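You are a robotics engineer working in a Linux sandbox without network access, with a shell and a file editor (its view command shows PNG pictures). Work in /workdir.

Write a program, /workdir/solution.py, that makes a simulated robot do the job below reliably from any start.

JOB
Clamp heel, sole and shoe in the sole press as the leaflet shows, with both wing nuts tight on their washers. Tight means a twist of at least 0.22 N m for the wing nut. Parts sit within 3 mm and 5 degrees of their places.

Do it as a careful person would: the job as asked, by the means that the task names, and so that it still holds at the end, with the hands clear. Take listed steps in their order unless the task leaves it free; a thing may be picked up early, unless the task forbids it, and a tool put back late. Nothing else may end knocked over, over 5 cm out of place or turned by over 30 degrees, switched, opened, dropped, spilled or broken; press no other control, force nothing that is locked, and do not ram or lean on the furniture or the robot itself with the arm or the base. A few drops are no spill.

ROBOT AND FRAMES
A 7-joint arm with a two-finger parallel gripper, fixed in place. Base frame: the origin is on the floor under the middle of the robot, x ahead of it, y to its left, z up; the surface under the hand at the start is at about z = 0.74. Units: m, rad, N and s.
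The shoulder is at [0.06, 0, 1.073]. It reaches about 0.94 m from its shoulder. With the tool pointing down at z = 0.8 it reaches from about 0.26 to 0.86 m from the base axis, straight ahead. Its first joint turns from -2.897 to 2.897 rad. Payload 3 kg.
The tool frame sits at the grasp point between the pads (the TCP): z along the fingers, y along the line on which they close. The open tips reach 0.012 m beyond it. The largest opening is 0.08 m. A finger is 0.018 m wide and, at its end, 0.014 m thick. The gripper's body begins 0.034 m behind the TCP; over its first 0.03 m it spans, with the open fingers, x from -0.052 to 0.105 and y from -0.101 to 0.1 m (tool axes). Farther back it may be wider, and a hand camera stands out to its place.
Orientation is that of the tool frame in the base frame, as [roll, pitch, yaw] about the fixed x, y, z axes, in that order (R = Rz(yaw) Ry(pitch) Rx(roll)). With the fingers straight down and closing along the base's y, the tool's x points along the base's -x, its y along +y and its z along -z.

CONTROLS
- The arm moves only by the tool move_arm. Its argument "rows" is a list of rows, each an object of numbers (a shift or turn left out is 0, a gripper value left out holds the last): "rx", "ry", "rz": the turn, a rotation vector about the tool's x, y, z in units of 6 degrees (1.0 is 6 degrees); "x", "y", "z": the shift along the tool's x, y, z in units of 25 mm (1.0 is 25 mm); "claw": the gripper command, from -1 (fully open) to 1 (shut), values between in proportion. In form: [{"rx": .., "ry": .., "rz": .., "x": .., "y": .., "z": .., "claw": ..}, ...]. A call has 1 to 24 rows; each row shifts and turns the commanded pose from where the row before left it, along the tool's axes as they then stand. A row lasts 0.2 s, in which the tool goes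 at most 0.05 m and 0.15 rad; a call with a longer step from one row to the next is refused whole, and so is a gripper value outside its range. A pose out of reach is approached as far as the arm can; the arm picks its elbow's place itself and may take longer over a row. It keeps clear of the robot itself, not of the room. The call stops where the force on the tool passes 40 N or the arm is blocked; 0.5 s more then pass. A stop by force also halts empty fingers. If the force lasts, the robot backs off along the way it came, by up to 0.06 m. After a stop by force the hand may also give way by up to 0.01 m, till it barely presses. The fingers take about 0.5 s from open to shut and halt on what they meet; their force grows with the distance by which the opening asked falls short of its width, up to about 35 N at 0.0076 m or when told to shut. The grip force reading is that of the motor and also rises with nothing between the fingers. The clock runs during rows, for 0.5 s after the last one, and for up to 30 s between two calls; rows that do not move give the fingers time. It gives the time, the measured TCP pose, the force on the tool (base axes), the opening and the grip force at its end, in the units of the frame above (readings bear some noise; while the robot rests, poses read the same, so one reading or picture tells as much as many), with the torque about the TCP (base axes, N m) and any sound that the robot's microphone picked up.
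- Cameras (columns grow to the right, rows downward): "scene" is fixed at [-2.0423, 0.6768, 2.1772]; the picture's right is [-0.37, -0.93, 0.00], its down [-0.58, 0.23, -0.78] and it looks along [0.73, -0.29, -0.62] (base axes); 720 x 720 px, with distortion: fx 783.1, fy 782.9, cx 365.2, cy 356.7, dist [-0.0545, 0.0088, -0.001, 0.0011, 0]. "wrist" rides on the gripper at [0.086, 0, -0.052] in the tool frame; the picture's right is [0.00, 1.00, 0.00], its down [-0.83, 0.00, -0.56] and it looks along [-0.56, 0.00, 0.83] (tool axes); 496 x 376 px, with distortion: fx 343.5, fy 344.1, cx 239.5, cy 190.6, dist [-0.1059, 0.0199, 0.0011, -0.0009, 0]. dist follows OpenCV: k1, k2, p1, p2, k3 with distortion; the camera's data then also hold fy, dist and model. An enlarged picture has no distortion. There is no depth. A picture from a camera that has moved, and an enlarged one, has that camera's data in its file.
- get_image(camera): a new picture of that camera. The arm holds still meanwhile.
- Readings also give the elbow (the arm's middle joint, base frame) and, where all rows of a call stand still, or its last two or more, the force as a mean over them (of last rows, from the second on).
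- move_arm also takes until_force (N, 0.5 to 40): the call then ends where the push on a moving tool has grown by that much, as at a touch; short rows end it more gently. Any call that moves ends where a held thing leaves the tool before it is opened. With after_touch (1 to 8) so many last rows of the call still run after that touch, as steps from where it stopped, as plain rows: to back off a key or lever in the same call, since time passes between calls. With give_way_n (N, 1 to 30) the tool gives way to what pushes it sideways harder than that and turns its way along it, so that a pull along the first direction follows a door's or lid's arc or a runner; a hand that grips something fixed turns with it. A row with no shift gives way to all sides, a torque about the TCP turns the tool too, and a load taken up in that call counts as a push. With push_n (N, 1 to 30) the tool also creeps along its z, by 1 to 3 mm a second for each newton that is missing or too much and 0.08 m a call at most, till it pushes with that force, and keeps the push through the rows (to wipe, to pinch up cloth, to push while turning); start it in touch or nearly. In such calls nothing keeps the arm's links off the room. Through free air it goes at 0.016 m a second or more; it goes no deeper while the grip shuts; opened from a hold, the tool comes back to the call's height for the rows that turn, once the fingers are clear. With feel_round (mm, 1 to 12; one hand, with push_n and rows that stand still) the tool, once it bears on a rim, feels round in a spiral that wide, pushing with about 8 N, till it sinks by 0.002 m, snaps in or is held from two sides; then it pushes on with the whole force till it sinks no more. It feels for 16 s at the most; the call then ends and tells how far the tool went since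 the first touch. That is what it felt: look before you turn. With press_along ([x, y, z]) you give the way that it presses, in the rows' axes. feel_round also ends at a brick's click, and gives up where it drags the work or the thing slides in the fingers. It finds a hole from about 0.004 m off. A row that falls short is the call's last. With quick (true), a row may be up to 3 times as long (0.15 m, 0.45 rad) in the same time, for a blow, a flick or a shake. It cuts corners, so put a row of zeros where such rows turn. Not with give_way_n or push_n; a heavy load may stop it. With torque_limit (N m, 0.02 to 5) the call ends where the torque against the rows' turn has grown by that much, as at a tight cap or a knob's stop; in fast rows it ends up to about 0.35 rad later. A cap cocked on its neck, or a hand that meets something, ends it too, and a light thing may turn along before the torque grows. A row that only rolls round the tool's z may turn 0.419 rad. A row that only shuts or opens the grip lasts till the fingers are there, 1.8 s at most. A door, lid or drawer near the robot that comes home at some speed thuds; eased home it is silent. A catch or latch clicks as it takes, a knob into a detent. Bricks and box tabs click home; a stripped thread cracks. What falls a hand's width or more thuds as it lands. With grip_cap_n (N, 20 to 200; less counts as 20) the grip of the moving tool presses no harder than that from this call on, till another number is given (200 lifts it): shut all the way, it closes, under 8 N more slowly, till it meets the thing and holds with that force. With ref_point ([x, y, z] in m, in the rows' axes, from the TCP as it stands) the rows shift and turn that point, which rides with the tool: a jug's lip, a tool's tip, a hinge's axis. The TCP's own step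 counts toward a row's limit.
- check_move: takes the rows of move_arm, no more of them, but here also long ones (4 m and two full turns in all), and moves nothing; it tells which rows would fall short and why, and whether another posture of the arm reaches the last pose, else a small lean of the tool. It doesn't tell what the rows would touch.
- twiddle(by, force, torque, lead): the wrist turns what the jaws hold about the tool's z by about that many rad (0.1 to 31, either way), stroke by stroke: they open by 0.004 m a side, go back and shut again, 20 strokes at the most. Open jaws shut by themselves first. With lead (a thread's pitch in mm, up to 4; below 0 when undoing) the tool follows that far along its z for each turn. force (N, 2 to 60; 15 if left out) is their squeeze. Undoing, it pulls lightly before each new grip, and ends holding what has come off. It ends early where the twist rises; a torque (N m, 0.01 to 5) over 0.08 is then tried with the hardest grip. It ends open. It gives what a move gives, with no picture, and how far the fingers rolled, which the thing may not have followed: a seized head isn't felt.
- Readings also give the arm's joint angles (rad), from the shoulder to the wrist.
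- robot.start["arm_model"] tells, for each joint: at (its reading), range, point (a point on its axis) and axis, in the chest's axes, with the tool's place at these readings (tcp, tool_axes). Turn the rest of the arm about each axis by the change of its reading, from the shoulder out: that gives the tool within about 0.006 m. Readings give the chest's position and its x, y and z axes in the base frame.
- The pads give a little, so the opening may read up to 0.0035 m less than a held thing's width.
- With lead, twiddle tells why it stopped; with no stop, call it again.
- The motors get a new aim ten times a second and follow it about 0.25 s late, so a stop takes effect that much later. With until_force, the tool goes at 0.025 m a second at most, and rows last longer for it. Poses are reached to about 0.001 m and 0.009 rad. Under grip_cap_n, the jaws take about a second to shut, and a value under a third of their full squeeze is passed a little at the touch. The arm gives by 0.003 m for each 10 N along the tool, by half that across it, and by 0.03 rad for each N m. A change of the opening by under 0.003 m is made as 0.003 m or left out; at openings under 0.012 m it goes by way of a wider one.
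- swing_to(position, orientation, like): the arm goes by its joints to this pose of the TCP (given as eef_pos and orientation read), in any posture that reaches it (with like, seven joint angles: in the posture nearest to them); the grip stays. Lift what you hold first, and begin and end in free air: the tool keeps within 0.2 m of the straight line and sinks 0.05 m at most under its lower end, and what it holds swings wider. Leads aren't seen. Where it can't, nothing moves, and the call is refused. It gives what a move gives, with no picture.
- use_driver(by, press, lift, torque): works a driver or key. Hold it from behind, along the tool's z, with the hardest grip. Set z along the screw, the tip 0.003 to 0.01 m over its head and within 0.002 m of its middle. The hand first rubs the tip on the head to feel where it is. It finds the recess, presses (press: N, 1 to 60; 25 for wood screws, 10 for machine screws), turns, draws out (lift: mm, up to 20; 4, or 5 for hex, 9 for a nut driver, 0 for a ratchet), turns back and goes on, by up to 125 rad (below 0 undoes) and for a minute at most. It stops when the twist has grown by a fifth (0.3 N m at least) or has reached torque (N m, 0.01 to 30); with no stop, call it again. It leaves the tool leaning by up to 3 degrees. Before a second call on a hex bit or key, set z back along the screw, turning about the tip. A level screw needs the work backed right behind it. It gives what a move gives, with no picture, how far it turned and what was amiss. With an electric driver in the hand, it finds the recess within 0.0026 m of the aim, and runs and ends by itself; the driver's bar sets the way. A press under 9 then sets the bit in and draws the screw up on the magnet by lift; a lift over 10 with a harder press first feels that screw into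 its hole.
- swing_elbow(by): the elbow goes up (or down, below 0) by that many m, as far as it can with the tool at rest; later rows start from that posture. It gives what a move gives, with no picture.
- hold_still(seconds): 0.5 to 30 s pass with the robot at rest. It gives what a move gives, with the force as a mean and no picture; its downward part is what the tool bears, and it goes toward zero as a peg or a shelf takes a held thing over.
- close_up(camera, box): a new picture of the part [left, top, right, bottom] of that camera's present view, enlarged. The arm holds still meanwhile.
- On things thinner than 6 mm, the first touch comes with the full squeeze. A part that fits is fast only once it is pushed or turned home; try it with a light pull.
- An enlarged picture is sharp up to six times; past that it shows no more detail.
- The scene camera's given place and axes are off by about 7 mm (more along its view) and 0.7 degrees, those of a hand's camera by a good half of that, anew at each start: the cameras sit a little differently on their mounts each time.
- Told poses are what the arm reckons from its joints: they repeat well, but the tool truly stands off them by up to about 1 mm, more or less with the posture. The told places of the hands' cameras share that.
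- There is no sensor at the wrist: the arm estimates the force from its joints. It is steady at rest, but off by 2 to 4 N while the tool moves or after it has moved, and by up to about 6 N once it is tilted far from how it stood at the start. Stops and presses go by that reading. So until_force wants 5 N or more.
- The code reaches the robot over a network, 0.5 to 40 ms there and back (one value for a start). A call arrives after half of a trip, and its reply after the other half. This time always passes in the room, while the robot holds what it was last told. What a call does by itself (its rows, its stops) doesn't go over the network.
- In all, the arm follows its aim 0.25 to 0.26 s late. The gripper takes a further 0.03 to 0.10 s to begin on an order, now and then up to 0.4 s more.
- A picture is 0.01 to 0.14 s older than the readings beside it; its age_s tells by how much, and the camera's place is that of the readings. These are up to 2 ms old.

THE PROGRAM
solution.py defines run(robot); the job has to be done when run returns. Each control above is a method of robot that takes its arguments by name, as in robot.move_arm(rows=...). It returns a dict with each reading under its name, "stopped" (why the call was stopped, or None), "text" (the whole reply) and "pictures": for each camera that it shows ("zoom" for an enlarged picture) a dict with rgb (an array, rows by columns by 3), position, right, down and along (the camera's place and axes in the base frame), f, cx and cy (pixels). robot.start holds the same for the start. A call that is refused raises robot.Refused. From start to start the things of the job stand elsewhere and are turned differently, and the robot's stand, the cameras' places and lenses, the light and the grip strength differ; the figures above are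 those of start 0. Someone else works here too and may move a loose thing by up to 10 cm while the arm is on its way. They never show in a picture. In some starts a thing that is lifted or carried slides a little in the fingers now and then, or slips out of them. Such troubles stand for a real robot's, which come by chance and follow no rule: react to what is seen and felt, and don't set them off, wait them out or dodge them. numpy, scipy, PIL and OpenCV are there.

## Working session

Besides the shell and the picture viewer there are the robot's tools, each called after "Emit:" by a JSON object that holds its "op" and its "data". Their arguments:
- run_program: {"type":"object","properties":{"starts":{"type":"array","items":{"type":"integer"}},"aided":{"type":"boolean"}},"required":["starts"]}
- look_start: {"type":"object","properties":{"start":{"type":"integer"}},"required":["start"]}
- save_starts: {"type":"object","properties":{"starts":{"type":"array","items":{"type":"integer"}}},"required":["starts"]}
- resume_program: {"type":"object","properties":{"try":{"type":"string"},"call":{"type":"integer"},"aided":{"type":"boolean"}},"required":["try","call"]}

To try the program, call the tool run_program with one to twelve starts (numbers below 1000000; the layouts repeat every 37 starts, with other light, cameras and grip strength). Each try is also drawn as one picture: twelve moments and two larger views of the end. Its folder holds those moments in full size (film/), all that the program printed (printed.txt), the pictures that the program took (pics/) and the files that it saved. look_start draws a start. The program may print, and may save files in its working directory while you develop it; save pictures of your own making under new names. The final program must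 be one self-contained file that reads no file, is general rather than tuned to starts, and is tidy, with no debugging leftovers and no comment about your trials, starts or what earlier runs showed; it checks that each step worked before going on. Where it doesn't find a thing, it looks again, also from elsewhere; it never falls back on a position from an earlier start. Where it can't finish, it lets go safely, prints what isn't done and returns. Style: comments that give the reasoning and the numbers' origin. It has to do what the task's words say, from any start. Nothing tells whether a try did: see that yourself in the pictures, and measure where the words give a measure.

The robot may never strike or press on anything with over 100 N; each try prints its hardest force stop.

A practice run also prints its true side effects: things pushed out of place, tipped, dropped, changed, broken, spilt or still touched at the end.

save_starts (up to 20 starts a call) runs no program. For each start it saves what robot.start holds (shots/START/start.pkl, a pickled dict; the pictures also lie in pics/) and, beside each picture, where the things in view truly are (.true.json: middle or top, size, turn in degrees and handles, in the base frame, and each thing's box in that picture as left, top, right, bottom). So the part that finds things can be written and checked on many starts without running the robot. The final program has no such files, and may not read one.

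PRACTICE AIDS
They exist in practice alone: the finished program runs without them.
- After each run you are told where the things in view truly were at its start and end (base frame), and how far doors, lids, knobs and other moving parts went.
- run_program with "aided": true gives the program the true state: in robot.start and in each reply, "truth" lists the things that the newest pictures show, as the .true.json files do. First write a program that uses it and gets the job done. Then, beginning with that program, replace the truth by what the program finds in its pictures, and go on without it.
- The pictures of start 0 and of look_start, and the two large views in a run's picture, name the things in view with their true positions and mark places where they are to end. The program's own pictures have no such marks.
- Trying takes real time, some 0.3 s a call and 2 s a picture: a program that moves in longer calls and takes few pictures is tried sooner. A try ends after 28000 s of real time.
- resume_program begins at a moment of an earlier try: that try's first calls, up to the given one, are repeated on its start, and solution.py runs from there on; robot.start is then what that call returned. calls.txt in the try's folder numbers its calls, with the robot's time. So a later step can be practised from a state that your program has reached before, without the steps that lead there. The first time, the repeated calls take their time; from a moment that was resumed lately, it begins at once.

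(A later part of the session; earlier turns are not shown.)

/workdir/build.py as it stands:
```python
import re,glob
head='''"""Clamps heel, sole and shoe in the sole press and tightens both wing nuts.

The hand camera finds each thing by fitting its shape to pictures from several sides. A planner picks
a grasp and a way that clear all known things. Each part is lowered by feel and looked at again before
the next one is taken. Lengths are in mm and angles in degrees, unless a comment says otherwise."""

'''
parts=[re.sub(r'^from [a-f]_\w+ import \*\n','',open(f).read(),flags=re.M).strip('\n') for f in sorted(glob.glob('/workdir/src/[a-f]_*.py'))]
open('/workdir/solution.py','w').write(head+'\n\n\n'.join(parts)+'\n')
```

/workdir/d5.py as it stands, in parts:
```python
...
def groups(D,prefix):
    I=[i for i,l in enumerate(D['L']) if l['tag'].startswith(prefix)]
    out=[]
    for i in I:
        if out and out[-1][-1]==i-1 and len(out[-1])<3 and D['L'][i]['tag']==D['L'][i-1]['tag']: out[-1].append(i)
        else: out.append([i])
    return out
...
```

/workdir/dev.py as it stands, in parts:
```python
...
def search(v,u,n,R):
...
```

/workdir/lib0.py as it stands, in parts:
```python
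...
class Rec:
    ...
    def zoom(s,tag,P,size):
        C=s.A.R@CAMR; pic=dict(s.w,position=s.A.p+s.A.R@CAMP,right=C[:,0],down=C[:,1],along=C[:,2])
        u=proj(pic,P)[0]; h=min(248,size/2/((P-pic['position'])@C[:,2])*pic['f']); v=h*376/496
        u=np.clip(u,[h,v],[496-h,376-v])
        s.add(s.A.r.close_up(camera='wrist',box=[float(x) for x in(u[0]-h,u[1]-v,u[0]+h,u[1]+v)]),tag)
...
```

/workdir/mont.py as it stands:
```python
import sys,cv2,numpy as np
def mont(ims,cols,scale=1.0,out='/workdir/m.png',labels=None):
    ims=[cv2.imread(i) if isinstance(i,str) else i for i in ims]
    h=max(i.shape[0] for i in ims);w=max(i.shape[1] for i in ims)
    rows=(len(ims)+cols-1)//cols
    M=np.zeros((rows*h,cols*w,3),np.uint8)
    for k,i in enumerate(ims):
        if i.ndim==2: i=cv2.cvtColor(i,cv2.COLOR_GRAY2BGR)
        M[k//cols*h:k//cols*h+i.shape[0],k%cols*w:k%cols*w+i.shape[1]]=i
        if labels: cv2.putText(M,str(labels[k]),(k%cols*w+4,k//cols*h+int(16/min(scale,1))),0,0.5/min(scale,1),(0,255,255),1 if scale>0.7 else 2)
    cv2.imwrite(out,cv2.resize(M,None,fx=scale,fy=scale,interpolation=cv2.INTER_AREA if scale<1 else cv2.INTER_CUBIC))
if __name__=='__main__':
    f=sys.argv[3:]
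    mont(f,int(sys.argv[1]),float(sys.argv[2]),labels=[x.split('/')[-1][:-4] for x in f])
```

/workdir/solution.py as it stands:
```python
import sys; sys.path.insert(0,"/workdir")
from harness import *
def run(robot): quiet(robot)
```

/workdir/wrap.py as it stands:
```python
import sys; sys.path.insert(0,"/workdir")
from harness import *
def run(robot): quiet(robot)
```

```bash
cd /workdir && export OMP_NUM_THREADS=1 OPENBLAS_NUM_THREADS=1 && grep -H "inspect shoe True" runs/*/log.txt runs/*/printed.txt 2>/dev/null | python -c "
import sys,re
for l in sys.stdin:
    m=re.search(r'\((\S+) (\S+) (\S+) y(\S+) t(\S+)\)',l)
    if not m: continue
    x,y,z,yw,t=map(float,m.groups())
    if abs(x)<50 and abs(y)<50 and 2<t<14: print(l.strip()[5:150])
" | tail -20; python build.py && awk 'length>120' solution.py; python -c "import solution" && wc -l solution.py
```

```text
019_start4/log.txt:#276 565s v83 inspect shoe True 0.87 (-0.8 8.4 35.3 y-0.0 t8.2) truth-[ 1.8 -1.8  1.7] y-0 t0
031_start57/log.txt:#241 517s v66 inspect shoe True 0.89 (1.5 4.1 38.5 y-0.3 t5.3) truth-[-0.8 -0.4 -1.8] y-0 t0
031_start59/log.txt:#431 942s v126 inspect shoe True 0.81 (2.1 2.7 38.9 y-0.8 t4.1) truth-[-1.9 -0.7 -2.4] y-1 t0
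031_start62/log.txt:#237 520s v65 inspect shoe True 0.87 (-1.7 -0.1 31.8 y1.2 t3.8) truth-[ 0.1 -1.6  4.6] y-0 t0
031_start62/log.txt:#324 715s v91 inspect shoe True 0.89 (-0.3 -0.3 33.2 y1.0 t3.0) truth-[-0.8 -1.6  3.1] y-0 t0
031_start68/log.txt:#173 356s v48 inspect shoe True 0.88 (-0.0 -6.5 34.1 y1.2 t9.8) truth-[-1.7 -1.5  3.4] y-1 t0
031_start68/log.txt:#263 562s v74 inspect shoe True 0.91 (-0.5 -4.5 33.8 y0.7 t6.8) truth-[-1.4 -1.9  3.3] y-1 t0
033_start40/log.txt:#245 561s v66 inspect shoe True 0.82 (0.0 2.2 36.3 y0.2 t3.1) truth-[-0.1 -1.8  0.2] y0 t0
033_start40/log.txt:#271 609s v71 inspect shoe True 0.82 (-0.0 2.0 36.8 y-1.3 t2.9) truth-[-0.6 -0.8 -0.2] y-1 t0
033_start40/log.txt:#297 657s v76 inspect shoe True 0.83 (-0.3 2.6 36.2 y-1.1 t3.2) truth-[-0.3 -1.2  0.3] y-1 t0
033_start40/log.txt:#324 707s v81 inspect shoe True 0.83 (0.3 2.2 36.1 y-1.1 t2.6) truth-[ 0.1 -1.3  0.4] y-1 t0
033_start40/log.txt:#350 754s v86 inspect shoe True 0.83 (-1.3 2.1 36.3 y-0.9 t2.7) truth-[ 0.1 -1.9  0.2] y-1 t0
033_start40/log.txt:#376 801s v91 inspect shoe True 0.80 (-0.3 1.8 36.1 y-1.1 t3.1) truth-[ 0.1 -1.3  0.5] y-1 t0
033_start40/log.txt:#402 848s v96 inspect shoe True 0.83 (-1.0 1.7 36.0 y-1.7 t3.3) truth-[-0.5 -1.   0.5] y-2 t0
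033_start40/log.txt:#429 901s v101 inspect shoe True 0.84 (-0.1 1.8 36.1 y-1.4 t2.8) truth-[ 0.2 -1.4  0.4] y-1 t0
033_start40/log.txt:#455 950s v106 inspect shoe True 0.83 (0.1 2.8 36.4 y-0.8 t3.0) truth-[ 0.4 -1.   0.1] y-1 t0
038_start114/log.txt:#164 356s v48 inspect shoe True 0.80 (0.3 4.0 36.4 y-0.8 t4.7) truth-[ 0.4 -1.5  0.4] y-1 t0
1908 solution.py
```

Emit:
{"op": "run_program", "data": {"starts": [123,124,125,126,127,128,129,130,131,132,133,134], "aided": false}}

```text
start 123: the program ran to its end; ended at 1558 s after 786 calls; force stops 0; side effects: none; picture: runs/039_start123/film.png
truly, at the start (base frame, m): heel block middle [0.616, 0.235, 0.765], turned 45.0 degrees; leather sole middle [0.125, 0.628, 0.76], turned 45.0 degrees; small patent shoe middle [0.206, 0.546, 0.784], turned 45.0 degrees; press bar middle [0.339, 0.316, 0.769], turned -45.0 degrees; press washer middle [0.677, 0.175, 0.758], turned -45.0 degrees; press washer middle [0.634, 0.132, 0.758], turned -45.0 degrees; wing nut middle [0.447, 0.081, 0.76], turned -157.0 degrees; wing nut middle [0.73, 0.288, 0.747], turned 131.0 degrees; press board middle [0.383, 0.369, 0.772], turned -45.0 degrees; sole press middle [0.426, 0.412, 0.821], turned -45.0 degrees
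truly, at the end (base frame, m): heel block middle [0.364, 0.473, 0.771], turned -45.0 degrees; leather sole middle [0.426, 0.411, 0.782], turned -45.0 degrees; small patent shoe middle [0.425, 0.411, 0.82], turned -45.0 degrees; press bar middle [0.424, 0.411, 0.848], turned -45.0 degrees; press washer middle [0.319, 0.516, 0.882], turned -3.0 degrees; wing nut middle [0.532, 0.305, 0.896], turned -125.0 degrees; wing nut middle [0.319, 0.517, 0.895], turned 97.0 degrees; sole press middle [0.425, 0.411, 0.821], turned -45.0 degrees; press board middle [0.384, 0.369, 0.772], turned -45.0 degrees; sole press leaflet middle [0.677, 0.522, 0.873], turned -51.0 degrees
Trying again: the heel is no longer where it was.
Trying again: a move was stopped in row 13: the held thing left the tool.
Trying again: a move was stopped in row 6: the held thing left the tool.
Trying again: a move was stopped in row 22: the held thing left the tool.
Trying again: the wing nut at the toe is no longer where it was.

start 124: the program ran to its end; ended at 1533 s after 764 calls; force stops 1, the hardest at 40 N; side effects: none; picture: runs/039_start124/film.png
truly, at the start (base frame, m): heel block middle [0.691, 0.395, 0.757], turned -159.0 degrees; leather sole middle [0.16, 0.734, 0.76], turned 45.0 degrees; small patent shoe middle [0.242, 0.652, 0.784], turned 45.0 degrees; press bar middle [0.343, 0.444, 0.765], turned -62.0 degrees; press washer middle [0.712, 0.281, 0.758], turned -45.0 degrees; press washer middle [0.67, 0.238, 0.758], turned -45.0 degrees; wing nut middle [0.511, 0.252, 0.76], turned 73.0 degrees; wing nut middle [0.818, 0.342, 0.747], turned -46.0 degrees
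truly, at the end (base frame, m): heel block middle [0.4, 0.581, 0.771], turned -45.0 degrees; leather sole middle [0.462, 0.519, 0.782], turned -45.0 degrees; small patent shoe middle [0.461, 0.518, 0.82], turned -45.0 degrees; press bar middle [0.463, 0.518, 0.848], turned -45.0 degrees; press washer middle [0.568, 0.412, 0.883], turned -72.0 degrees; wing nut middle [0.567, 0.412, 0.896], turned -132.0 degrees; wing nut middle [0.355, 0.624, 0.895], turned -73.0 degrees; sole press middle [0.461, 0.518, 0.821], turned -45.0 degrees; press board middle [0.419, 0.475, 0.772], turned -45.0 degrees; sole press leaflet middle [0.713, 0.647, 0.873], turned -39.0 degrees
Trying again: the heel turned in the fingers.
Trying again: the heel turned in the fingers.

start 125: the program ran to its end; ended at 1282 s after 685 calls; force stops 0; side effects: none; picture: runs/039_start125/film.png
truly, at the start (base frame, m): heel block middle [0.793, 0.2, 0.765], turned 45.0 degrees; leather sole middle [0.301, 0.592, 0.76], turned 45.0 degrees; small patent shoe middle [0.383, 0.511, 0.784], turned 45.0 degrees; press bar middle [0.475, 0.28, 0.765], turned -83.0 degrees; press washer middle [0.853, 0.14, 0.758], turned -45.0 degrees; press washer middle [0.811, 0.097, 0.758], turned -45.0 degrees; wing nut middle [0.63, 0.083, 0.76], turned 90.0 degrees; wing nut middle [0.847, 0.231, 0.76], turned 159.0 degrees; press board middle [0.56, 0.334, 0.772], turned -45.0 degrees; sole press middle [0.602, 0.376, 0.821], turned -45.0 degrees
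truly, at the end (base frame, m): heel block middle [0.541, 0.439, 0.771], turned -45.0 degrees; leather sole middle [0.601, 0.377, 0.782], turned -45.0 degrees; small patent shoe middle [0.602, 0.377, 0.82], turned -46.0 degrees; press bar middle [0.601, 0.376, 0.848], turned -45.0 degrees; press washer middle [0.496, 0.482, 0.882], turned -74.0 degrees; wing nut middle [0.708, 0.27, 0.896], turned -178.0 degrees; wing nut middle [0.496, 0.482, 0.895], turned -58.0 degrees; sole press middle [0.602, 0.376, 0.821], turned -45.0 degrees; press board middle [0.56, 0.334, 0.772], turned -45.0 degrees; sole press leaflet middle [0.772, 0.546, 0.873], turned -45.0 degrees

start 126: the program ran to its end; ended at 1365 s after 712 calls; force stops 0; side effects: none; picture: runs/039_start126/film.png
truly, at the start (base frame, m): heel block middle [0.698, 0.321, 0.757], turned 46.0 degrees; leather sole middle [0.16, 0.663, 0.76], turned 45.0 degrees; small patent shoe middle [0.242, 0.581, 0.784], turned 45.0 degrees; press bar middle [0.341, 0.327, 0.789], turned -45.0 degrees; press washer middle [0.712, 0.21, 0.758], turned -45.0 degrees; press washer middle [0.67, 0.168, 0.758], turned -45.0 degrees; wing nut middle [0.364, 0.217, 0.751], turned 123.0 degrees; wing nut middle [0.619, 0.055, 0.76], turned 40.0 degrees
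truly, at the end (base frame, m): heel block middle [0.401, 0.509, 0.771], turned -45.0 degrees; leather sole middle [0.462, 0.447, 0.782], turned -45.0 degrees; small patent shoe middle [0.462, 0.446, 0.82], turned -45.0 degrees; press bar middle [0.462, 0.447, 0.848], turned -45.0 degrees; press washer middle [0.356, 0.553, 0.882], turned -66.0 degrees; wing nut middle [0.355, 0.553, 0.895], turned 174.0 degrees; wing nut middle [0.567, 0.341, 0.895], turned -12.0 degrees; sole press middle [0.461, 0.447, 0.821], turned -45.0 degrees; press board middle [0.419, 0.405, 0.772], turned -45.0 degrees; sole press leaflet middle [0.673, 0.62, 0.873], turned -43.0 degrees
Trying again: a move was stopped in row 6: the held thing left the tool.
Trying again: a move was stopped in row 4: the held thing left the tool.

start 127: the program ran to its end; ended at 1483 s after 771 calls; force stops 0; side effects: none; picture: runs/039_start127/film.png
truly, at the start (base frame, m): heel block middle [0.7, -0.205, 0.765], turned -99.0 degrees; leather sole middle [0.632, 0.405, 0.76], turned 0.0 degrees; small patent shoe middle [0.632, 0.29, 0.784], turned 0.0 degrees; press bar middle [0.522, 0.04, 0.789], turned -90.0 degrees; press washer middle [0.702, -0.305, 0.758], turned -90.0 degrees; press washer middle [0.642, -0.305, 0.758], turned -90.0 degrees; wing nut middle [0.461, -0.338, 0.751], turned -59.0 degrees; wing nut middle [0.571, -0.344, 0.76], turned -96.0 degrees
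truly, at the end (base frame, m): heel block middle [0.693, 0.127, 0.771], turned -90.0 degrees; leather sole middle [0.692, 0.039, 0.782], turned -90.0 degrees; small patent shoe middle [0.692, 0.039, 0.82], turned -91.0 degrees; press bar middle [0.692, 0.038, 0.848], turned -90.0 degrees; press washer middle [0.691, 0.19, 0.882], turned 144.0 degrees; wing nut middle [0.692, -0.11, 0.895], turned 133.0 degrees; wing nut middle [0.692, 0.19, 0.895], turned -66.0 degrees; sole press middle [0.692, 0.04, 0.821], turned -90.0 degrees; press board middle [0.632, 0.04, 0.772], turned -90.0 degrees; sole press leaflet middle [0.959, -0.029, 0.873], turned -89.0 degrees
Trying again: a move was stopped in row 10: the held thing left the tool.
Trying again: the fingers missed the washer at the heel.
Trying again: a move was stopped in row 7: the held thing left the tool.

start 128: the program ran to its end; ended at 1495 s after 794 calls; force stops 0; side effects: none; picture: runs/039_start128/film.png
truly, at the start (base frame, m): heel block middle [0.679, 0.268, 0.764], turned 103.0 degrees; leather sole middle [0.196, 0.628, 0.76], turned 45.0 degrees; small patent shoe middle [0.248, 0.489, 0.784], turned -131.0 degrees; press bar middle [0.376, 0.291, 0.789], turned -45.0 degrees; press washer middle [0.747, 0.175, 0.758], turned -45.0 degrees; press washer middle [0.705, 0.132, 0.758], turned -45.0 degrees; wing nut middle [0.598, 0.184, 0.76], turned -133.0 degrees; wing nut middle [0.65, -0.018, 0.76], turned -85.0 degrees; press board middle [0.454, 0.369, 0.772], turned -45.0 degrees; sole press middle [0.496, 0.412, 0.821], turned -45.0 degrees
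truly, at the end (base frame, m): heel block middle [0.434, 0.473, 0.771], turned -45.0 degrees; leather sole middle [0.495, 0.411, 0.782], turned -45.0 degrees; small patent shoe middle [0.496, 0.411, 0.82], turned -45.0 degrees; press bar middle [0.495, 0.412, 0.848], turned -45.0 degrees; press washer middle [0.389, 0.516, 0.882], turned -74.0 degrees; wing nut middle [0.39, 0.517, 0.895], turned 81.0 degrees; wing nut middle [0.602, 0.305, 0.896], turned 49.0 degrees; sole press middle [0.496, 0.411, 0.821], turned -45.0 degrees; press board middle [0.454, 0.369, 0.772], turned -45.0 degrees; sole press leaflet middle [0.648, 0.628, 0.873], turned -54.0 degrees
Trying again: a move was stopped in row 10: the held thing left the tool.
Trying again: the wing nut at the heel is no longer where it was.
Trying again: a move was stopped in row 5: the held thing left the tool.

start 129: the program ran to its end; ended at 1240 s after 653 calls; force stops 0; side effects: none; picture: runs/039_start129/film.png
truly, at the start (base frame, m): heel block middle [0.791, 0.201, 0.761], turned 47.0 degrees; leather sole middle [0.266, 0.557, 0.76], turned 45.0 degrees; small patent shoe middle [0.354, 0.502, 0.784], turned 47.0 degrees; press bar middle [0.447, 0.221, 0.789], turned -45.0 degrees; press washer middle [0.818, 0.104, 0.758], turned -45.0 degrees; press washer middle [0.776, 0.062, 0.758], turned -45.0 degrees; wing nut middle [0.51, 0.07, 0.751], turned 171.0 degrees; wing nut middle [0.742, -0.065, 0.76], turned 3.0 degrees; press board middle [0.525, 0.299, 0.772], turned -45.0 degrees; sole press middle [0.567, 0.341, 0.821], turned -45.0 degrees
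truly, at the end (base frame, m): heel block middle [0.506, 0.403, 0.771], turned -45.0 degrees; leather sole middle [0.568, 0.341, 0.782], turned -45.0 degrees; small patent shoe middle [0.568, 0.342, 0.82], turned -45.0 degrees; press bar middle [0.568, 0.341, 0.848], turned -45.0 degrees; press washer middle [0.46, 0.447, 0.882], turned -96.0 degrees; wing nut middle [0.461, 0.447, 0.895], turned 129.0 degrees; sole press middle [0.567, 0.341, 0.821], turned -45.0 degrees; press board middle [0.525, 0.299, 0.772], turned -45.0 degrees; sole press leaflet middle [0.807, 0.482, 0.873], turned -58.0 degrees
Trying again: a move was stopped in row 5: the held thing left the tool.

start 130: the program ran to its end; ended at 1357 s after 700 calls; force stops 0; side effects: none; picture: runs/039_start130/film.png
truly, at the start (base frame, m): heel block middle [0.639, -0.343, 0.762], turned 13.0 degrees; leather sole middle [0.532, 0.255, 0.76], turned 0.0 degrees; small patent shoe middle [0.532, 0.14, 0.784], turned 0.0 degrees; press bar middle [0.422, -0.11, 0.789], turned -90.0 degrees; press washer middle [0.602, -0.455, 0.758], turned -90.0 degrees; press washer middle [0.542, -0.455, 0.758], turned -90.0 degrees; wing nut middle [0.532, -0.345, 0.76], turned -154.0 degrees; wing nut middle [0.432, -0.395, 0.76], turned 91.0 degrees; press board middle [0.532, -0.11, 0.772], turned -90.0 degrees; sole press middle [0.592, -0.11, 0.821], turned -90.0 degrees
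truly, at the end (base frame, m): heel block middle [0.593, -0.023, 0.771], turned -90.0 degrees; leather sole middle [0.592, -0.11, 0.782], turned -90.0 degrees; small patent shoe middle [0.591, -0.11, 0.82], turned -90.0 degrees; press bar middle [0.592, -0.111, 0.848], turned -90.0 degrees; press washer middle [0.591, -0.26, 0.883], turned -147.0 degrees; wing nut middle [0.592, 0.04, 0.895], turned -129.0 degrees; wing nut middle [0.592, -0.26, 0.896], turned 156.0 degrees; sole press middle [0.592, -0.11, 0.821], turned -90.0 degrees; press board middle [0.532, -0.11, 0.772], turned -90.0 degrees; sole press leaflet middle [0.867, -0.143, 0.873], turned -99.0 degrees
Trying again: a move was stopped in row 6: the held thing left the tool.
Trying again: the wing nut at the toe is no longer where it was.

start 131: the program ran to its end; ended at 1671 s after 803 calls; force stops 1, the hardest at 40 N; side effects: none; picture: runs/039_start131/film.png
truly, at the start (base frame, m): heel block middle [0.785, 0.199, 0.762], turned 11.0 degrees; leather sole middle [0.266, 0.557, 0.76], turned 45.0 degrees; small patent shoe middle [0.347, 0.476, 0.784], turned 45.0 degrees; press bar middle [0.456, 0.217, 0.765], turned -10.0 degrees; press washer middle [0.818, 0.104, 0.758], turned -45.0 degrees; press washer middle [0.776, 0.062, 0.758], turned -45.0 degrees; wing nut middle [0.826, -0.01, 0.753], turned -82.0 degrees; wing nut middle [0.897, 0.186, 0.747], turned 141.0 degrees; press board middle [0.525, 0.299, 0.772], turned -45.0 degrees; sole press middle [0.567, 0.341, 0.821], turned -45.0 degrees
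truly, at the end (base frame, m): heel block middle [0.505, 0.403, 0.771], turned -45.0 degrees; leather sole middle [0.567, 0.34, 0.782], turned -45.0 degrees; small patent shoe middle [0.567, 0.341, 0.82], turned -45.0 degrees; press bar middle [0.567, 0.34, 0.848], turned -45.0 degrees; press washer middle [0.459, 0.447, 0.882], turned -82.0 degrees; wing nut middle [0.461, 0.447, 0.895], turned -102.0 degrees; wing nut middle [0.673, 0.235, 0.896], turned -137.0 degrees; sole press middle [0.567, 0.341, 0.821], turned -45.0 degrees; press board middle [0.525, 0.299, 0.772], turned -45.0 degrees; sole press leaflet middle [0.736, 0.511, 0.873], turned -45.0 degrees
Trying again: a move was stopped in row 8: the held thing left the tool.
Trying again: a move was stopped in row 9: the held thing left the tool.
Trying again: a move was stopped in row 7: the held thing left the tool.

start 132: the program ran to its end; ended at 1113 s after 593 calls; force stops 0; side effects: none; picture: runs/039_start132/film.png
truly, at the start (base frame, m): heel block middle [0.715, 0.193, 0.762], turned 153.0 degrees; leather sole middle [0.196, 0.557, 0.76], turned 45.0 degrees; small patent shoe middle [0.277, 0.475, 0.784], turned 45.0 degrees; press bar middle [0.376, 0.221, 0.789], turned -45.0 degrees; press washer middle [0.747, 0.104, 0.758], turned -45.0 degrees; press washer middle [0.705, 0.062, 0.758], turned -45.0 degrees; wing nut middle [0.564, -0.056, 0.751], turned 131.0 degrees; wing nut middle [0.603, -0.026, 0.76], turned 159.0 degrees; sole press middle [0.496, 0.341, 0.821], turned -45.0 degrees; press board middle [0.454, 0.298, 0.772], turned -45.0 degrees; sole press leaflet middle [0.693, 0.514, 0.873], turned -44.0 degrees
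truly, at the end (base frame, m): heel block middle [0.435, 0.403, 0.771], turned -45.0 degrees; leather sole middle [0.496, 0.341, 0.782], turned -45.0 degrees; small patent shoe middle [0.497, 0.34, 0.82], turned -45.0 degrees; press bar middle [0.496, 0.342, 0.848], turned -45.0 degrees; press washer middle [0.603, 0.235, 0.883], turned -89.0 degrees; press washer middle [0.39, 0.446, 0.882], turned -74.0 degrees; wing nut middle [0.39, 0.447, 0.895], turned -86.0 degrees; wing nut middle [0.602, 0.235, 0.896], turned 29.0 degrees; sole press middle [0.496, 0.341, 0.821], turned -45.0 degrees; press board middle [0.454, 0.299, 0.772], turned -45.0 degrees; sole press leaflet middle [0.693, 0.514, 0.873], turned -44.0 degrees

start 133: the program ran to its end; ended at 1138 s after 608 calls; force stops 0; side effects: none; picture: runs/039_start133/film.png
truly, at the start (base frame, m): heel block middle [0.733, 0.3, 0.757], turned 130.0 degrees; leather sole middle [0.196, 0.628, 0.76], turned 45.0 degrees; small patent shoe middle [0.277, 0.546, 0.784], turned 45.0 degrees; press bar middle [0.426, 0.298, 0.77], turned -50.0 degrees; press washer middle [0.747, 0.175, 0.758], turned -45.0 degrees; press washer middle [0.705, 0.132, 0.758], turned -45.0 degrees; wing nut middle [0.782, 0.083, 0.751], turned 26.0 degrees; wing nut middle [0.627, 0.151, 0.76], turned -169.0 degrees; press board middle [0.454, 0.369, 0.772], turned -45.0 degrees; sole press middle [0.496, 0.412, 0.821], turned -45.0 degrees
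truly, at the end (base frame, m): heel block middle [0.435, 0.474, 0.771], turned -46.0 degrees; leather sole middle [0.496, 0.412, 0.782], turned -46.0 degrees; small patent shoe middle [0.496, 0.411, 0.82], turned -46.0 degrees; press bar middle [0.496, 0.412, 0.848], turned -45.0 degrees; press washer middle [0.602, 0.306, 0.883], turned -94.0 degrees; wing nut middle [0.391, 0.518, 0.895], turned -106.0 degrees; wing nut middle [0.602, 0.305, 0.896], turned 54.0 degrees; sole press middle [0.497, 0.411, 0.821], turned -45.0 degrees; press board middle [0.454, 0.369, 0.772], turned -45.0 degrees; sole press leaflet middle [0.606, 0.629, 0.873], turned -49.0 degrees

start 134: the program ran to its end; ended at 1138 s after 604 calls; force stops 0; side effects: none; picture: runs/039_start134/film.png
truly, at the start (base frame, m): heel block middle [0.76, 0.325, 0.757], turned 99.0 degrees; leather sole middle [0.231, 0.663, 0.76], turned 45.0 degrees; small patent shoe middle [0.358, 0.609, 0.784], turned 45.0 degrees; press bar middle [0.411, 0.327, 0.789], turned -45.0 degrees; press washer middle [0.783, 0.21, 0.758], turned -45.0 degrees; press washer middle [0.74, 0.168, 0.758], turned -45.0 degrees; wing nut middle [0.554, 0.125, 0.76], turned 62.0 degrees; wing nut middle [0.742, 0.101, 0.76], turned 78.0 degrees
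truly, at the end (base frame, m): heel block middle [0.469, 0.508, 0.771], turned -45.0 degrees; leather sole middle [0.531, 0.447, 0.782], turned -45.0 degrees; small patent shoe middle [0.531, 0.447, 0.82], turned -45.0 degrees; press bar middle [0.531, 0.445, 0.848], turned -45.0 degrees; press washer middle [0.424, 0.551, 0.882], turned -67.0 degrees; wing nut middle [0.637, 0.34, 0.895], turned 169.0 degrees; wing nut middle [0.425, 0.552, 0.895], turned 160.0 degrees; sole press middle [0.531, 0.446, 0.821], turned -45.0 degrees; press board middle [0.489, 0.405, 0.772], turned -45.0 degrees; sole press leaflet middle [0.765, 0.556, 0.873], turned -48.0 degrees
Trying again: the wing nut at the heel is no longer where it was.
```

```bash
cd /workdir && cp solution.py old/solution_v8.py && cp -r src old/src_v8 && ls runs/039_start124 runs/039_start124/film && ls runs/039_start124/pics | tail -3 && head -3 runs/039_start124/calls.txt | cut -c1-200 && grep -n -i "stop\|force" runs/039_start124/calls.txt | cut -c1-160 | head -5; tail -5 runs/039_start124/calls.txt | cut -c1-200; python -c "
import cv2;print(cv2.imread('runs/039_start124/film.png').shape)"
```

```text
runs/039_start124:
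calls.txt
film
film.png
pics
printed.txt
solution.py

runs/039_start124/film:
00_0s.png
01_45s.png
02_120s.png
03_179s.png
04_265s.png
05_386s.png
06_479s.png
07_676s.png
08_925s.png
09_1138s.png
10_1332s.png
11_1533s.png
789_zoom.png
804_zoom.json
804_zoom.png
1 0.8 s move_arm
2 1.5 s move_arm
3 3.5 s move_arm
760 1529.0 s move_arm
761 1529.9 s move_arm
762 1531.1 s move_arm
763 1531.8 s move_arm
764 1533.0 s move_arm
(1000, 1280, 3)
```

View /workdir/runs/039_start129/film.png

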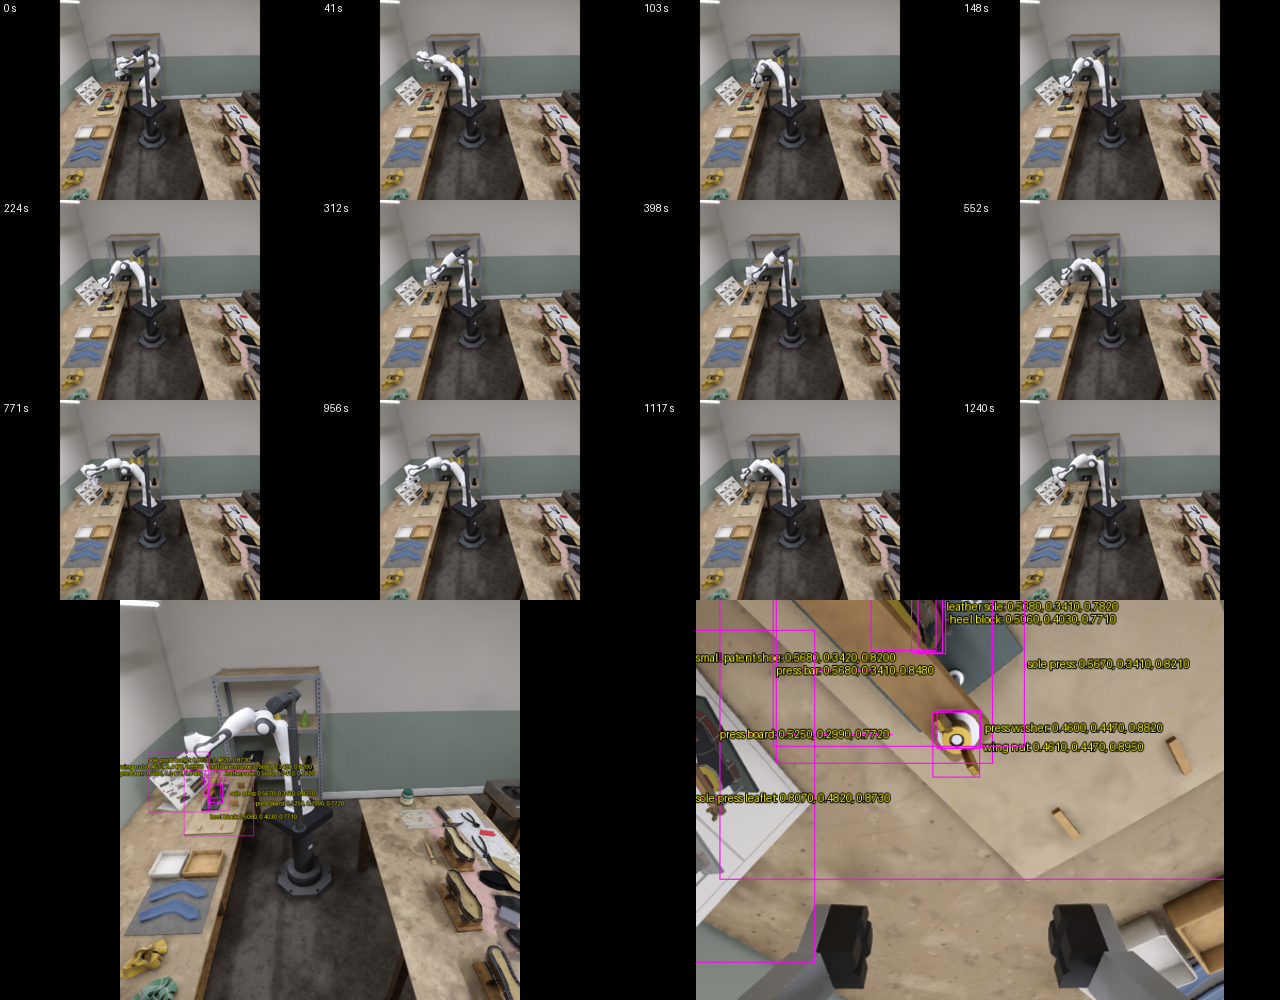

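```bash
cd /workdir && python - <<'E'
import glob,cv2,re
from mont import mont
ims=[]
for s in range(123,135):
    F=sorted(glob.glob('runs/039_start%d/pics/*zoom.png'%s),key=lambda f:int(f.split('/')[-1].split('_')[0]))
    for f in F[-2:]:
        im=cv2.resize(cv2.imread(f),(248,188));cv2.putText(im,str(s),(4,18),0,0.6,(0,0,255),2);ims.append(im)
    print(s,len(F),end='; ')
mont(ims,6,1)
E
```

```text
123 154; 124 145; 125 126; 126 134; 127 143; 128 153; 129 120; 130 127; 131 155; 132 106; 133 106; 134 111; 
```

View /workdir/m.png

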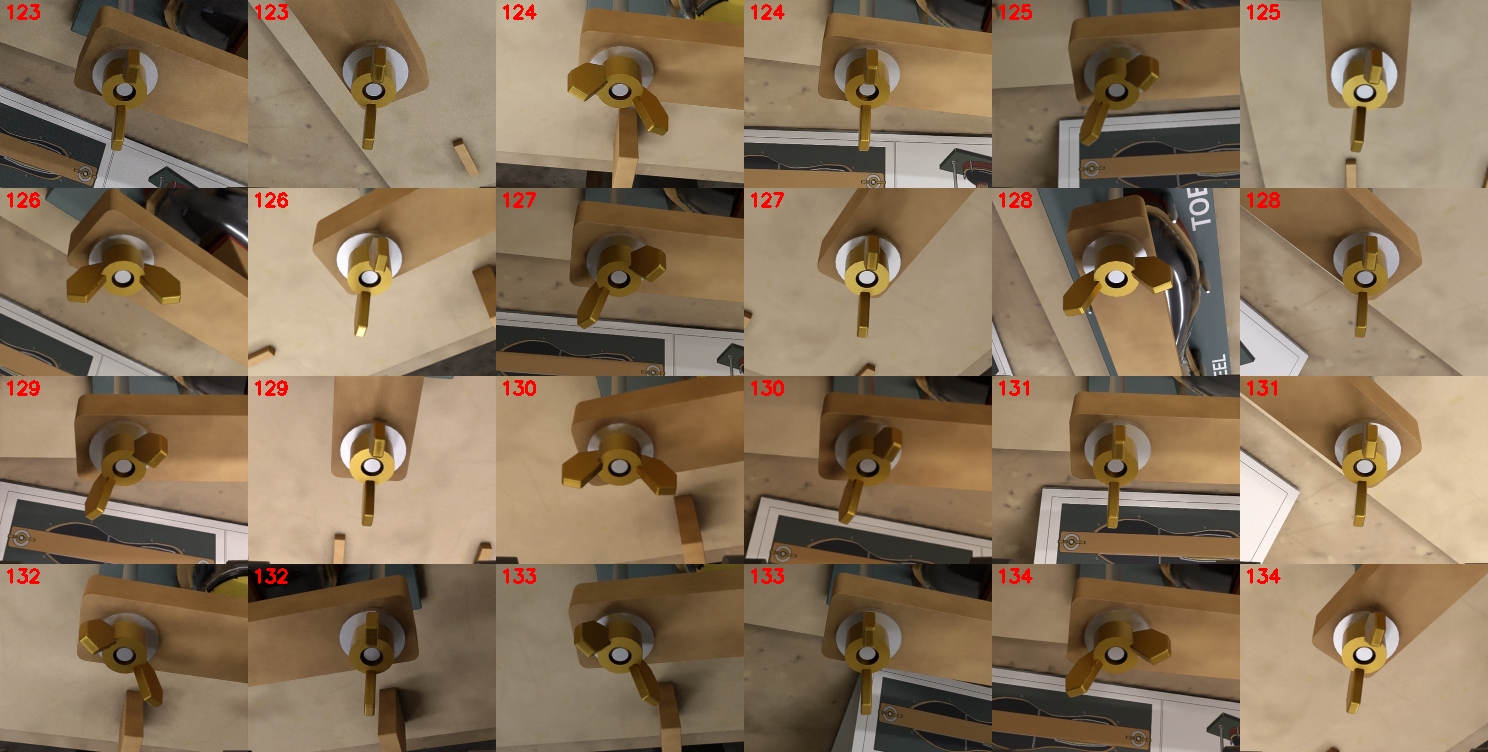

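```bash
cd /workdir && cp wrap.py solution.py && cat src/d_arm.py | sed -n 95,195p
```

```text
        angles = self.solve(goal, [swing, 0.3, 0, 1.9, 0, 0.9, roll], 0.5)
        if angles is None and norm(wrist) < 330:
            angles = self.solve(goal, [swing + 0.9, -0.7, -1.1, 2.9, -1, 0.8, roll + 0.6], 1.2)
        return angles

    def solve(self, goal, angles, elbow_out):
        """Inverse kinematics by damped least squares, from the given angles (rad)."""
        low, high = self.range[:, 0] + 0.1, self.range[:, 1] - 0.1
        low[1:5] = -1.35, -elbow_out, 0.7, -1.6   # the arm is fully stretched at 0.47 rad, and clumsy near that
        high[2:5] = elbow_out, 3.02, 1.6
        angles = np.array(angles)
        for _ in range(30):
            now, pivots, axes = self.chain(angles)
            error = np.r_[(goal - now)[:3, 3] / 300, np.radians(rotvec(goal @ inv(now)))]
            if norm(error) < 0.002:
                return angles
            J = np.c_[np.cross(axes, now[:3, 3] - pivots) / 300, axes].T
            free = np.array([1, 1, 0.3, 1, 1, 1, 1])
            for _ in range(2):
                step = (J * free).T @ np.linalg.solve(J * free @ J.T + 1e-3 * np.eye(6), error)
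                free = free * ~((angles <= low) & (step < 0) | (angles >= high) & (step > 0))
            angles = np.clip(angles + step * min(1, 0.5 / max(norm(step), 1e-9)), low, high)
        return None

    def reaches(self, *poses):
        return all(self.posture(T) is not None for T in poses)

    def between(self, A, B, pace, spin=8.0):
        """Poses from A to B, a row apart, turning the way round that the wrist allows. A row may be
        50 mm and 8.6 degrees at most."""
        sweep = self.twist(B) - self.twist(A) + wrap(self.bearing(B[:3, 3]) - self.bearing(A[:3, 3]))
        heading, lean, way = heading_of(A), lean_of(A), (B - A)[:3, 3]
        tip = lean_of(B) - lean
        count = max(1, int(np.ceil(norm(way) / pace)), int(np.ceil((abs(sweep) + norm(tip)) / spin)))
        return [shift(*(A[:3, 3] + t * way)) @ turn(*(lean + t * tip)) @ turn(z=heading + t * sweep) @ DOWN
                for t in np.arange(1, count + 1) / count]

    def follow(self, path, **options):
        """Runs a list of poses as rows. False if the robot stopped or fell short before the end."""
        for first in range(0, len(path), 24):
            rows, before = [], self.target
            for T in path[first:first + 24]:
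                step = inv(before) @ T
                values = np.r_[step[:3, 3] / 25, rotvec(step) / 6].round(6).tolist()   # in move_arm's units
                rows.append(dict(zip(("x", "y", "z", "rx", "ry", "rz"), values)))
                before = T
            self.take(self.robot.move_arm(rows=rows, **options))
            self.aim = self.frame @ before
            off, askew = gap_between(self.aim, self.told)
            if self.reply["stopped"] or off > 12 or askew > 8:
                self.aim = self.told.copy()
                return False
        return True

    def move(self, *poses, pace=45.0, settle=0, **options):
        """Goes through the poses on straight lines, pace mm to a row."""
        for _ in range(2):
            path = [self.target]
            for T in poses:
                path += self.between(path[-1], T, pace)
            done = self.follow(path[1:] + path[-1:] * settle, **options)
            # Rows are relative, so the idea of the aim is drawn toward the readings to keep it from drifting.
            error = inv(self.aim) @ self.told
            near = norm(error[:3, 3]) < 4 and norm(rotvec(error)) < 1.5
            self.aim = self.aim @ nudge(np.r_[error[:3, 3], rotvec(error)] * (0.25 if near else 1))
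            if near:
                break
            poses = poses[-1:]
        return done and near

    def trim(self, T):
        """Takes out what a move has left between the readings and the pose T."""
        for _ in range(3):
            off, askew = gap_between(self.pose, T)
            if off > 0.25 or askew > 0.1:
                self.aim = self.told.copy()
                self.follow(self.between(self.pose, T, 10) + [T])
        self.aim = self.told.copy()

    def jaws(self, *widths):
        """Goes through the openings, a row each."""
        self.take(self.robot.move_arm(rows=[{"claw": float(np.clip(1 - w / 40, -1, 1))} for w in widths]))
        if self.reply["stopped"] and len(widths) > 1:
            self.jaws(widths[-1])

    def roll(self, angle, pace, **options):
        """Turns the tool about its own axis (clockwise from above), pace degrees to a row."""
        count = int(np.ceil(abs(angle) / pace))
        return self.follow([self.target @ turn(z=a) for a in np.linspace(0, angle, count + 1)[1:]], **options)

    def raise_elbow(self):
        """The elbow wanders off to one side while the wrist rolls, and that uses up the wrist's range."""
        here = self.target
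        high = shift(z=max(0, 260 - here[2, 3])) @ here   # a swing may sink by 50 mm
        angles = self.posture(high)
        if angles is not None and abs(angles[2]) < 0.5 and abs(angles - self.reply["joint angles"])[::2].max() > 0.7:
            self.move(high)
            orientation = Rotation.from_matrix(self.aim[:3, :3]).as_euler("xyz")
            self.take(self.robot.swing_to(position=(self.aim[:3, 3] / 1000).tolist(),
                                          orientation=orientation.tolist(), like=angles.tolist()))
            self.move(here, settle=2)
```

Emit:
{"op": "run_program", "data": {"starts": [124,131], "aided": true}}

```text
start 124: the program ran to its end; ended at 1419 s after 744 calls; force stops 0; side effects: none; picture: runs/040_start124/film.png
truly, at the start (base frame, m): heel block middle [0.691, 0.395, 0.757], turned -159.0 degrees; leather sole middle [0.16, 0.734, 0.76], turned 45.0 degrees; small patent shoe middle [0.242, 0.652, 0.784], turned 45.0 degrees; press bar middle [0.343, 0.444, 0.765], turned -62.0 degrees; press washer middle [0.712, 0.281, 0.758], turned -45.0 degrees; press washer middle [0.67, 0.238, 0.758], turned -45.0 degrees; wing nut middle [0.511, 0.252, 0.76], turned 73.0 degrees; wing nut middle [0.818, 0.342, 0.747], turned -46.0 degrees
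truly, at the end (base frame, m): heel block middle [0.399, 0.58, 0.771], turned -45.0 degrees; leather sole middle [0.46, 0.518, 0.782], turned -45.0 degrees; small patent shoe middle [0.46, 0.517, 0.82], turned -45.0 degrees; press bar middle [0.46, 0.516, 0.848], turned -45.0 degrees; press washer middle [0.353, 0.623, 0.882], turned -51.0 degrees; press washer middle [0.566, 0.41, 0.883], turned -86.0 degrees; wing nut middle [0.566, 0.411, 0.896], turned 37.0 degrees; wing nut middle [0.354, 0.623, 0.895], turned 108.0 degrees; sole press middle [0.46, 0.517, 0.821], turned -45.0 degrees; press board middle [0.419, 0.475, 0.772], turned -45.0 degrees; sole press leaflet middle [0.713, 0.647, 0.873], turned -39.0 degrees
Trying again: the heel turned in the fingers.
#742 1417s v136 DONE

start 131: the program ran to its end; ended at 1418 s after 530 calls; force stops 0; side effects: none; picture: runs/040_start131/film.png
truly, at the start (base frame, m): heel block middle [0.785, 0.199, 0.762], turned 11.0 degrees; leather sole middle [0.266, 0.557, 0.76], turned 45.0 degrees; small patent shoe middle [0.347, 0.476, 0.784], turned 45.0 degrees; press bar middle [0.456, 0.217, 0.765], turned -10.0 degrees; press washer middle [0.818, 0.104, 0.758], turned -45.0 degrees; press washer middle [0.776, 0.062, 0.758], turned -45.0 degrees; wing nut middle [0.826, -0.01, 0.753], turned -82.0 degrees; wing nut middle [0.897, 0.186, 0.747], turned 141.0 degrees; press board middle [0.525, 0.299, 0.772], turned -45.0 degrees; sole press middle [0.567, 0.341, 0.821], turned -45.0 degrees
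truly, at the end (base frame, m): leather sole middle [0.567, 0.342, 0.782], turned -45.0 degrees; small patent shoe middle [0.566, 0.342, 0.82], turned -45.0 degrees; press bar middle [0.567, 0.342, 0.848], turned -45.0 degrees; press washer middle [0.672, 0.236, 0.883], turned -98.0 degrees; press washer middle [0.461, 0.447, 0.883], turned -64.0 degrees; wing nut middle [0.46, 0.448, 0.902], turned 148.0 degrees; wing nut middle [0.905, 0.213, 0.747], turned -90.0 degrees; sole press middle [0.566, 0.342, 0.821], turned -45.0 degrees; sole press leaflet middle [0.736, 0.511, 0.873], turned -45.0 degrees; press board middle [0.524, 0.299, 0.772], turned -45.0 degrees
Trying again: a move was stopped in row 5: the held thing left the tool.
Trying again: the wing nut at the toe did not come up.
Trying again: the wing nut at the toe can't be taken as it lies.
#528 1385s v157 NOT DONE the wing nut at the toe could not be fitted
```

```bash
cd /workdir && python build.py && cmp solution.py old/solution_v8.py; grep -h -B4 -A3 "FORCE\|40 N" runs/040_start*/log.txt | cut -c1-190; grep -H -B2 "40 N" runs/038*/log.txt | cut -c1-190
```

```text
(no output)
```

```bash
cd /workdir && n=$(grep -n "LOCATE wing nut at the toe" runs/040_start131/log.txt | head -1 | cut -d: -f1); sed -n "$n,\$p" runs/040_start131/log.txt | grep -v "fixtures\|fitted\|LOCATE" | cut -c1-170 | head -40; grep -H -B2 "FORCE" runs/03[1-8]*/log.txt | cut -c6-170 | tail -30
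```

```text
#364 775s v99 inspect wing nut at the toe True 0.86 (344.0 113.2 3.7 y6.3 t118.1) truth-[ 0.2 -0.   0.1] y-174 t118
#364 775s v99 pick wing w40 c30 tw23 ln26 tips
   #375 STOP stopped in row 3: the held thing left the tool; the commanded pose is now the measured one
Trying again: the wing nut at the toe did not come up.
#385 824s v104 survey [[-88, 0], [0, 1], [0, 0], [-1, 0], [-149, 0], [149, 0], [-150, 0], [329, 141]]
#392 840s v107 inspect wing nut at the toe True 0.75 (337.0 146.4 3.6 y-50.8 t118.7) truth-[-0.4  0.2  0.4] y-50 t118
#393 861s v107   drag [329.2 113.   70.9] h90.0 F[3.  0.1 0.8] M0.40 o24.0 q3 0.4 ln32
#395 866s v107   drag [329.1 139.4  28.1] h89.9 F[2.2 0.5 1. ] M0.40 o0.0 q3 0.4 ln32
#396 869s v107   drag [330.  140.4  23.8] h90.0 F[2.6 0.8 2. ] M0.35 o0.0 q3 0.4 ln32
#396 869s v107   short 7.3 [330.  140.4  23.8] h90.0 F[2.6 0.8 2. ] M0.35 o0.0 q3 0.4
#397 871s v107   drag [316.6 132.4  23.3] h89.9 F[3.7 0.7 2.2] M0.36 o0.0 q3 0.4 ln32
#398 872s v107   drag [316.2 103.5  69.3] h89.9 F[2.4 1.1 1.6] M0.28 o0.0 q3 0.4 ln32
#404 882s v110 inspect wing nut at the toe True 0.78 (336.0 146.2 3.8 y130.0 t118.6) truth-[-0.1 -0.3  0.1] y-50 t118
#405 916s v110   drag [305.3  98.2  56.1] h89.7 F[2.9 0.8 2.7] M0.28 o0.0 q3 0.5 ln32
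   #408 STOP stopped in row 4: the arm was blocked (forearm on something outside); the commanded pose is now the measured o
#408 922s v110   drag [309.6 126.7  19. ] h89.9 F[1.7 0.6 3. ] M0.29 o0.0 q3 0.5 ln32
#408 922s v110   short 5.9 [309.6 126.7  19. ] h89.9 F[1.7 0.6 3. ] M0.29 o0.0 q3 0.5
#409 923s v110   drag [309.4  96.7  65.1] h89.8 F[ 3.3 -0.3  2. ] M0.38 o0.0 q3 0.5 ln32
#415 932s v113 inspect wing nut at the toe True 0.77 (336.2 146.9 3.5 y-50.5 t118.6) truth-[-0.2 -0.9  0.5] y-50 t118
#416 965s v113   drag [313.   94.7  59.6] h89.9 F[2.4 0.1 1.7] M0.36 o0.0 q3 0.5 ln24
#418 969s v113   drag [312.4 114.8  12.7] h89.9 F[2.7 0.8 1.7] M0.36 o0.0 q3 0.4 ln24
#419 971s v113   drag [312.8 117.    8.8] h89.9 F[2.6 0.6 2.1] M0.17 o0.0 q3 0.4 ln24
#420 973s v113   drag [320.4 129.5   9.3] h89.9 F[1.8 0.3 3.2] M0.22 o0.0 q3 0.5 ln24
#421 974s v113   drag [319.8 107.4  58.7] h89.9 F[ 2.5 -0.1  1.1] M0.23 o0.0 q3 0.5 ln24
#427 983s v116 inspect wing nut at the toe True 0.82 (338.9 152.5 4.0 y-48.2 t119.5) truth-[0.2 0.1 0.1] y-48 t118
#428 1017s v116   drag [305.  111.3  56.6] h90.0 F[3.7 0.1 2.1] M0.45 o0.0 q3 0.6 ln32
   #431 STOP stopped in row 4: the arm was blocked (forearm on something outside); the commanded pose is now the measured o
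#431 1022s v116   drag [312.7 137.3  20.7] h89.4 F[ 2.5 -1.1  2.3] M0.33 o0.0 q3 0.6 ln32
#431 1022s v116   short 7.6 [312.7 137.3  20.7] h89.4 F[ 2.5 -1.1  2.3] M0.33 o0.0 q3 0.6
#432 1023s v116   drag [312.1 108.3  67.6] h89.3 F[3.3 0.  0.4] M0.26 o0.0 q3 0.6 ln33
#438 1032s v119 inspect wing nut at the toe True 0.77 (339.2 152.9 3.5 y132.0 t118.4) truth-[-0.  -0.3  0.4] y-48 t118
#439 1065s v119   drag [337.3  91.1  59.3] h74.9 F[2.8 0.4 1.7] M0.30 o0.0 q3 0.5 ln24
#441 1069s v119   drag [342.3 111.6  12.9] h75.0 F[ 2.3 -0.2  1.9] M0.41 o0.0 q3 0.5 ln24
#442 1071s v119   drag [342.8 112.6   9.8] h74.9 F[3.2 0.5 2.2] M0.40 o0.0 q3 0.5 ln24
#443 1073s v119   drag [338.9 127.7   9.2] h75.0 F[3.  1.4 2.1] M0.26 o0.0 q3 0.5 ln24
#444 1074s v119   drag [333.6 106.3  59.8] h75.0 F[2.8 0.  3. ] M0.23 o0.0 q3 0.5 ln24
#453 1087s v122 inspect wing nut at the toe True 0.78 (337.5 155.3 3.4 y-46.1 t118.7) truth-[-0.6 -0.4  0.5] y-45 t118
Trying again: the wing nut at the toe can't be taken as it lies.
#461 1131s v126 survey [[-88, 0], [0, 1], [0, 0], [-1, 0], [-149, 0], [149, 0], [-150, 0], [332, 150]]
#468 1147s v129 inspect wing nut at the toe True 0.79 (338.7 155.6 3.8 y-46.1 t119.0) truth-[-0.3 -0.2  0.2] y-45 t118
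```

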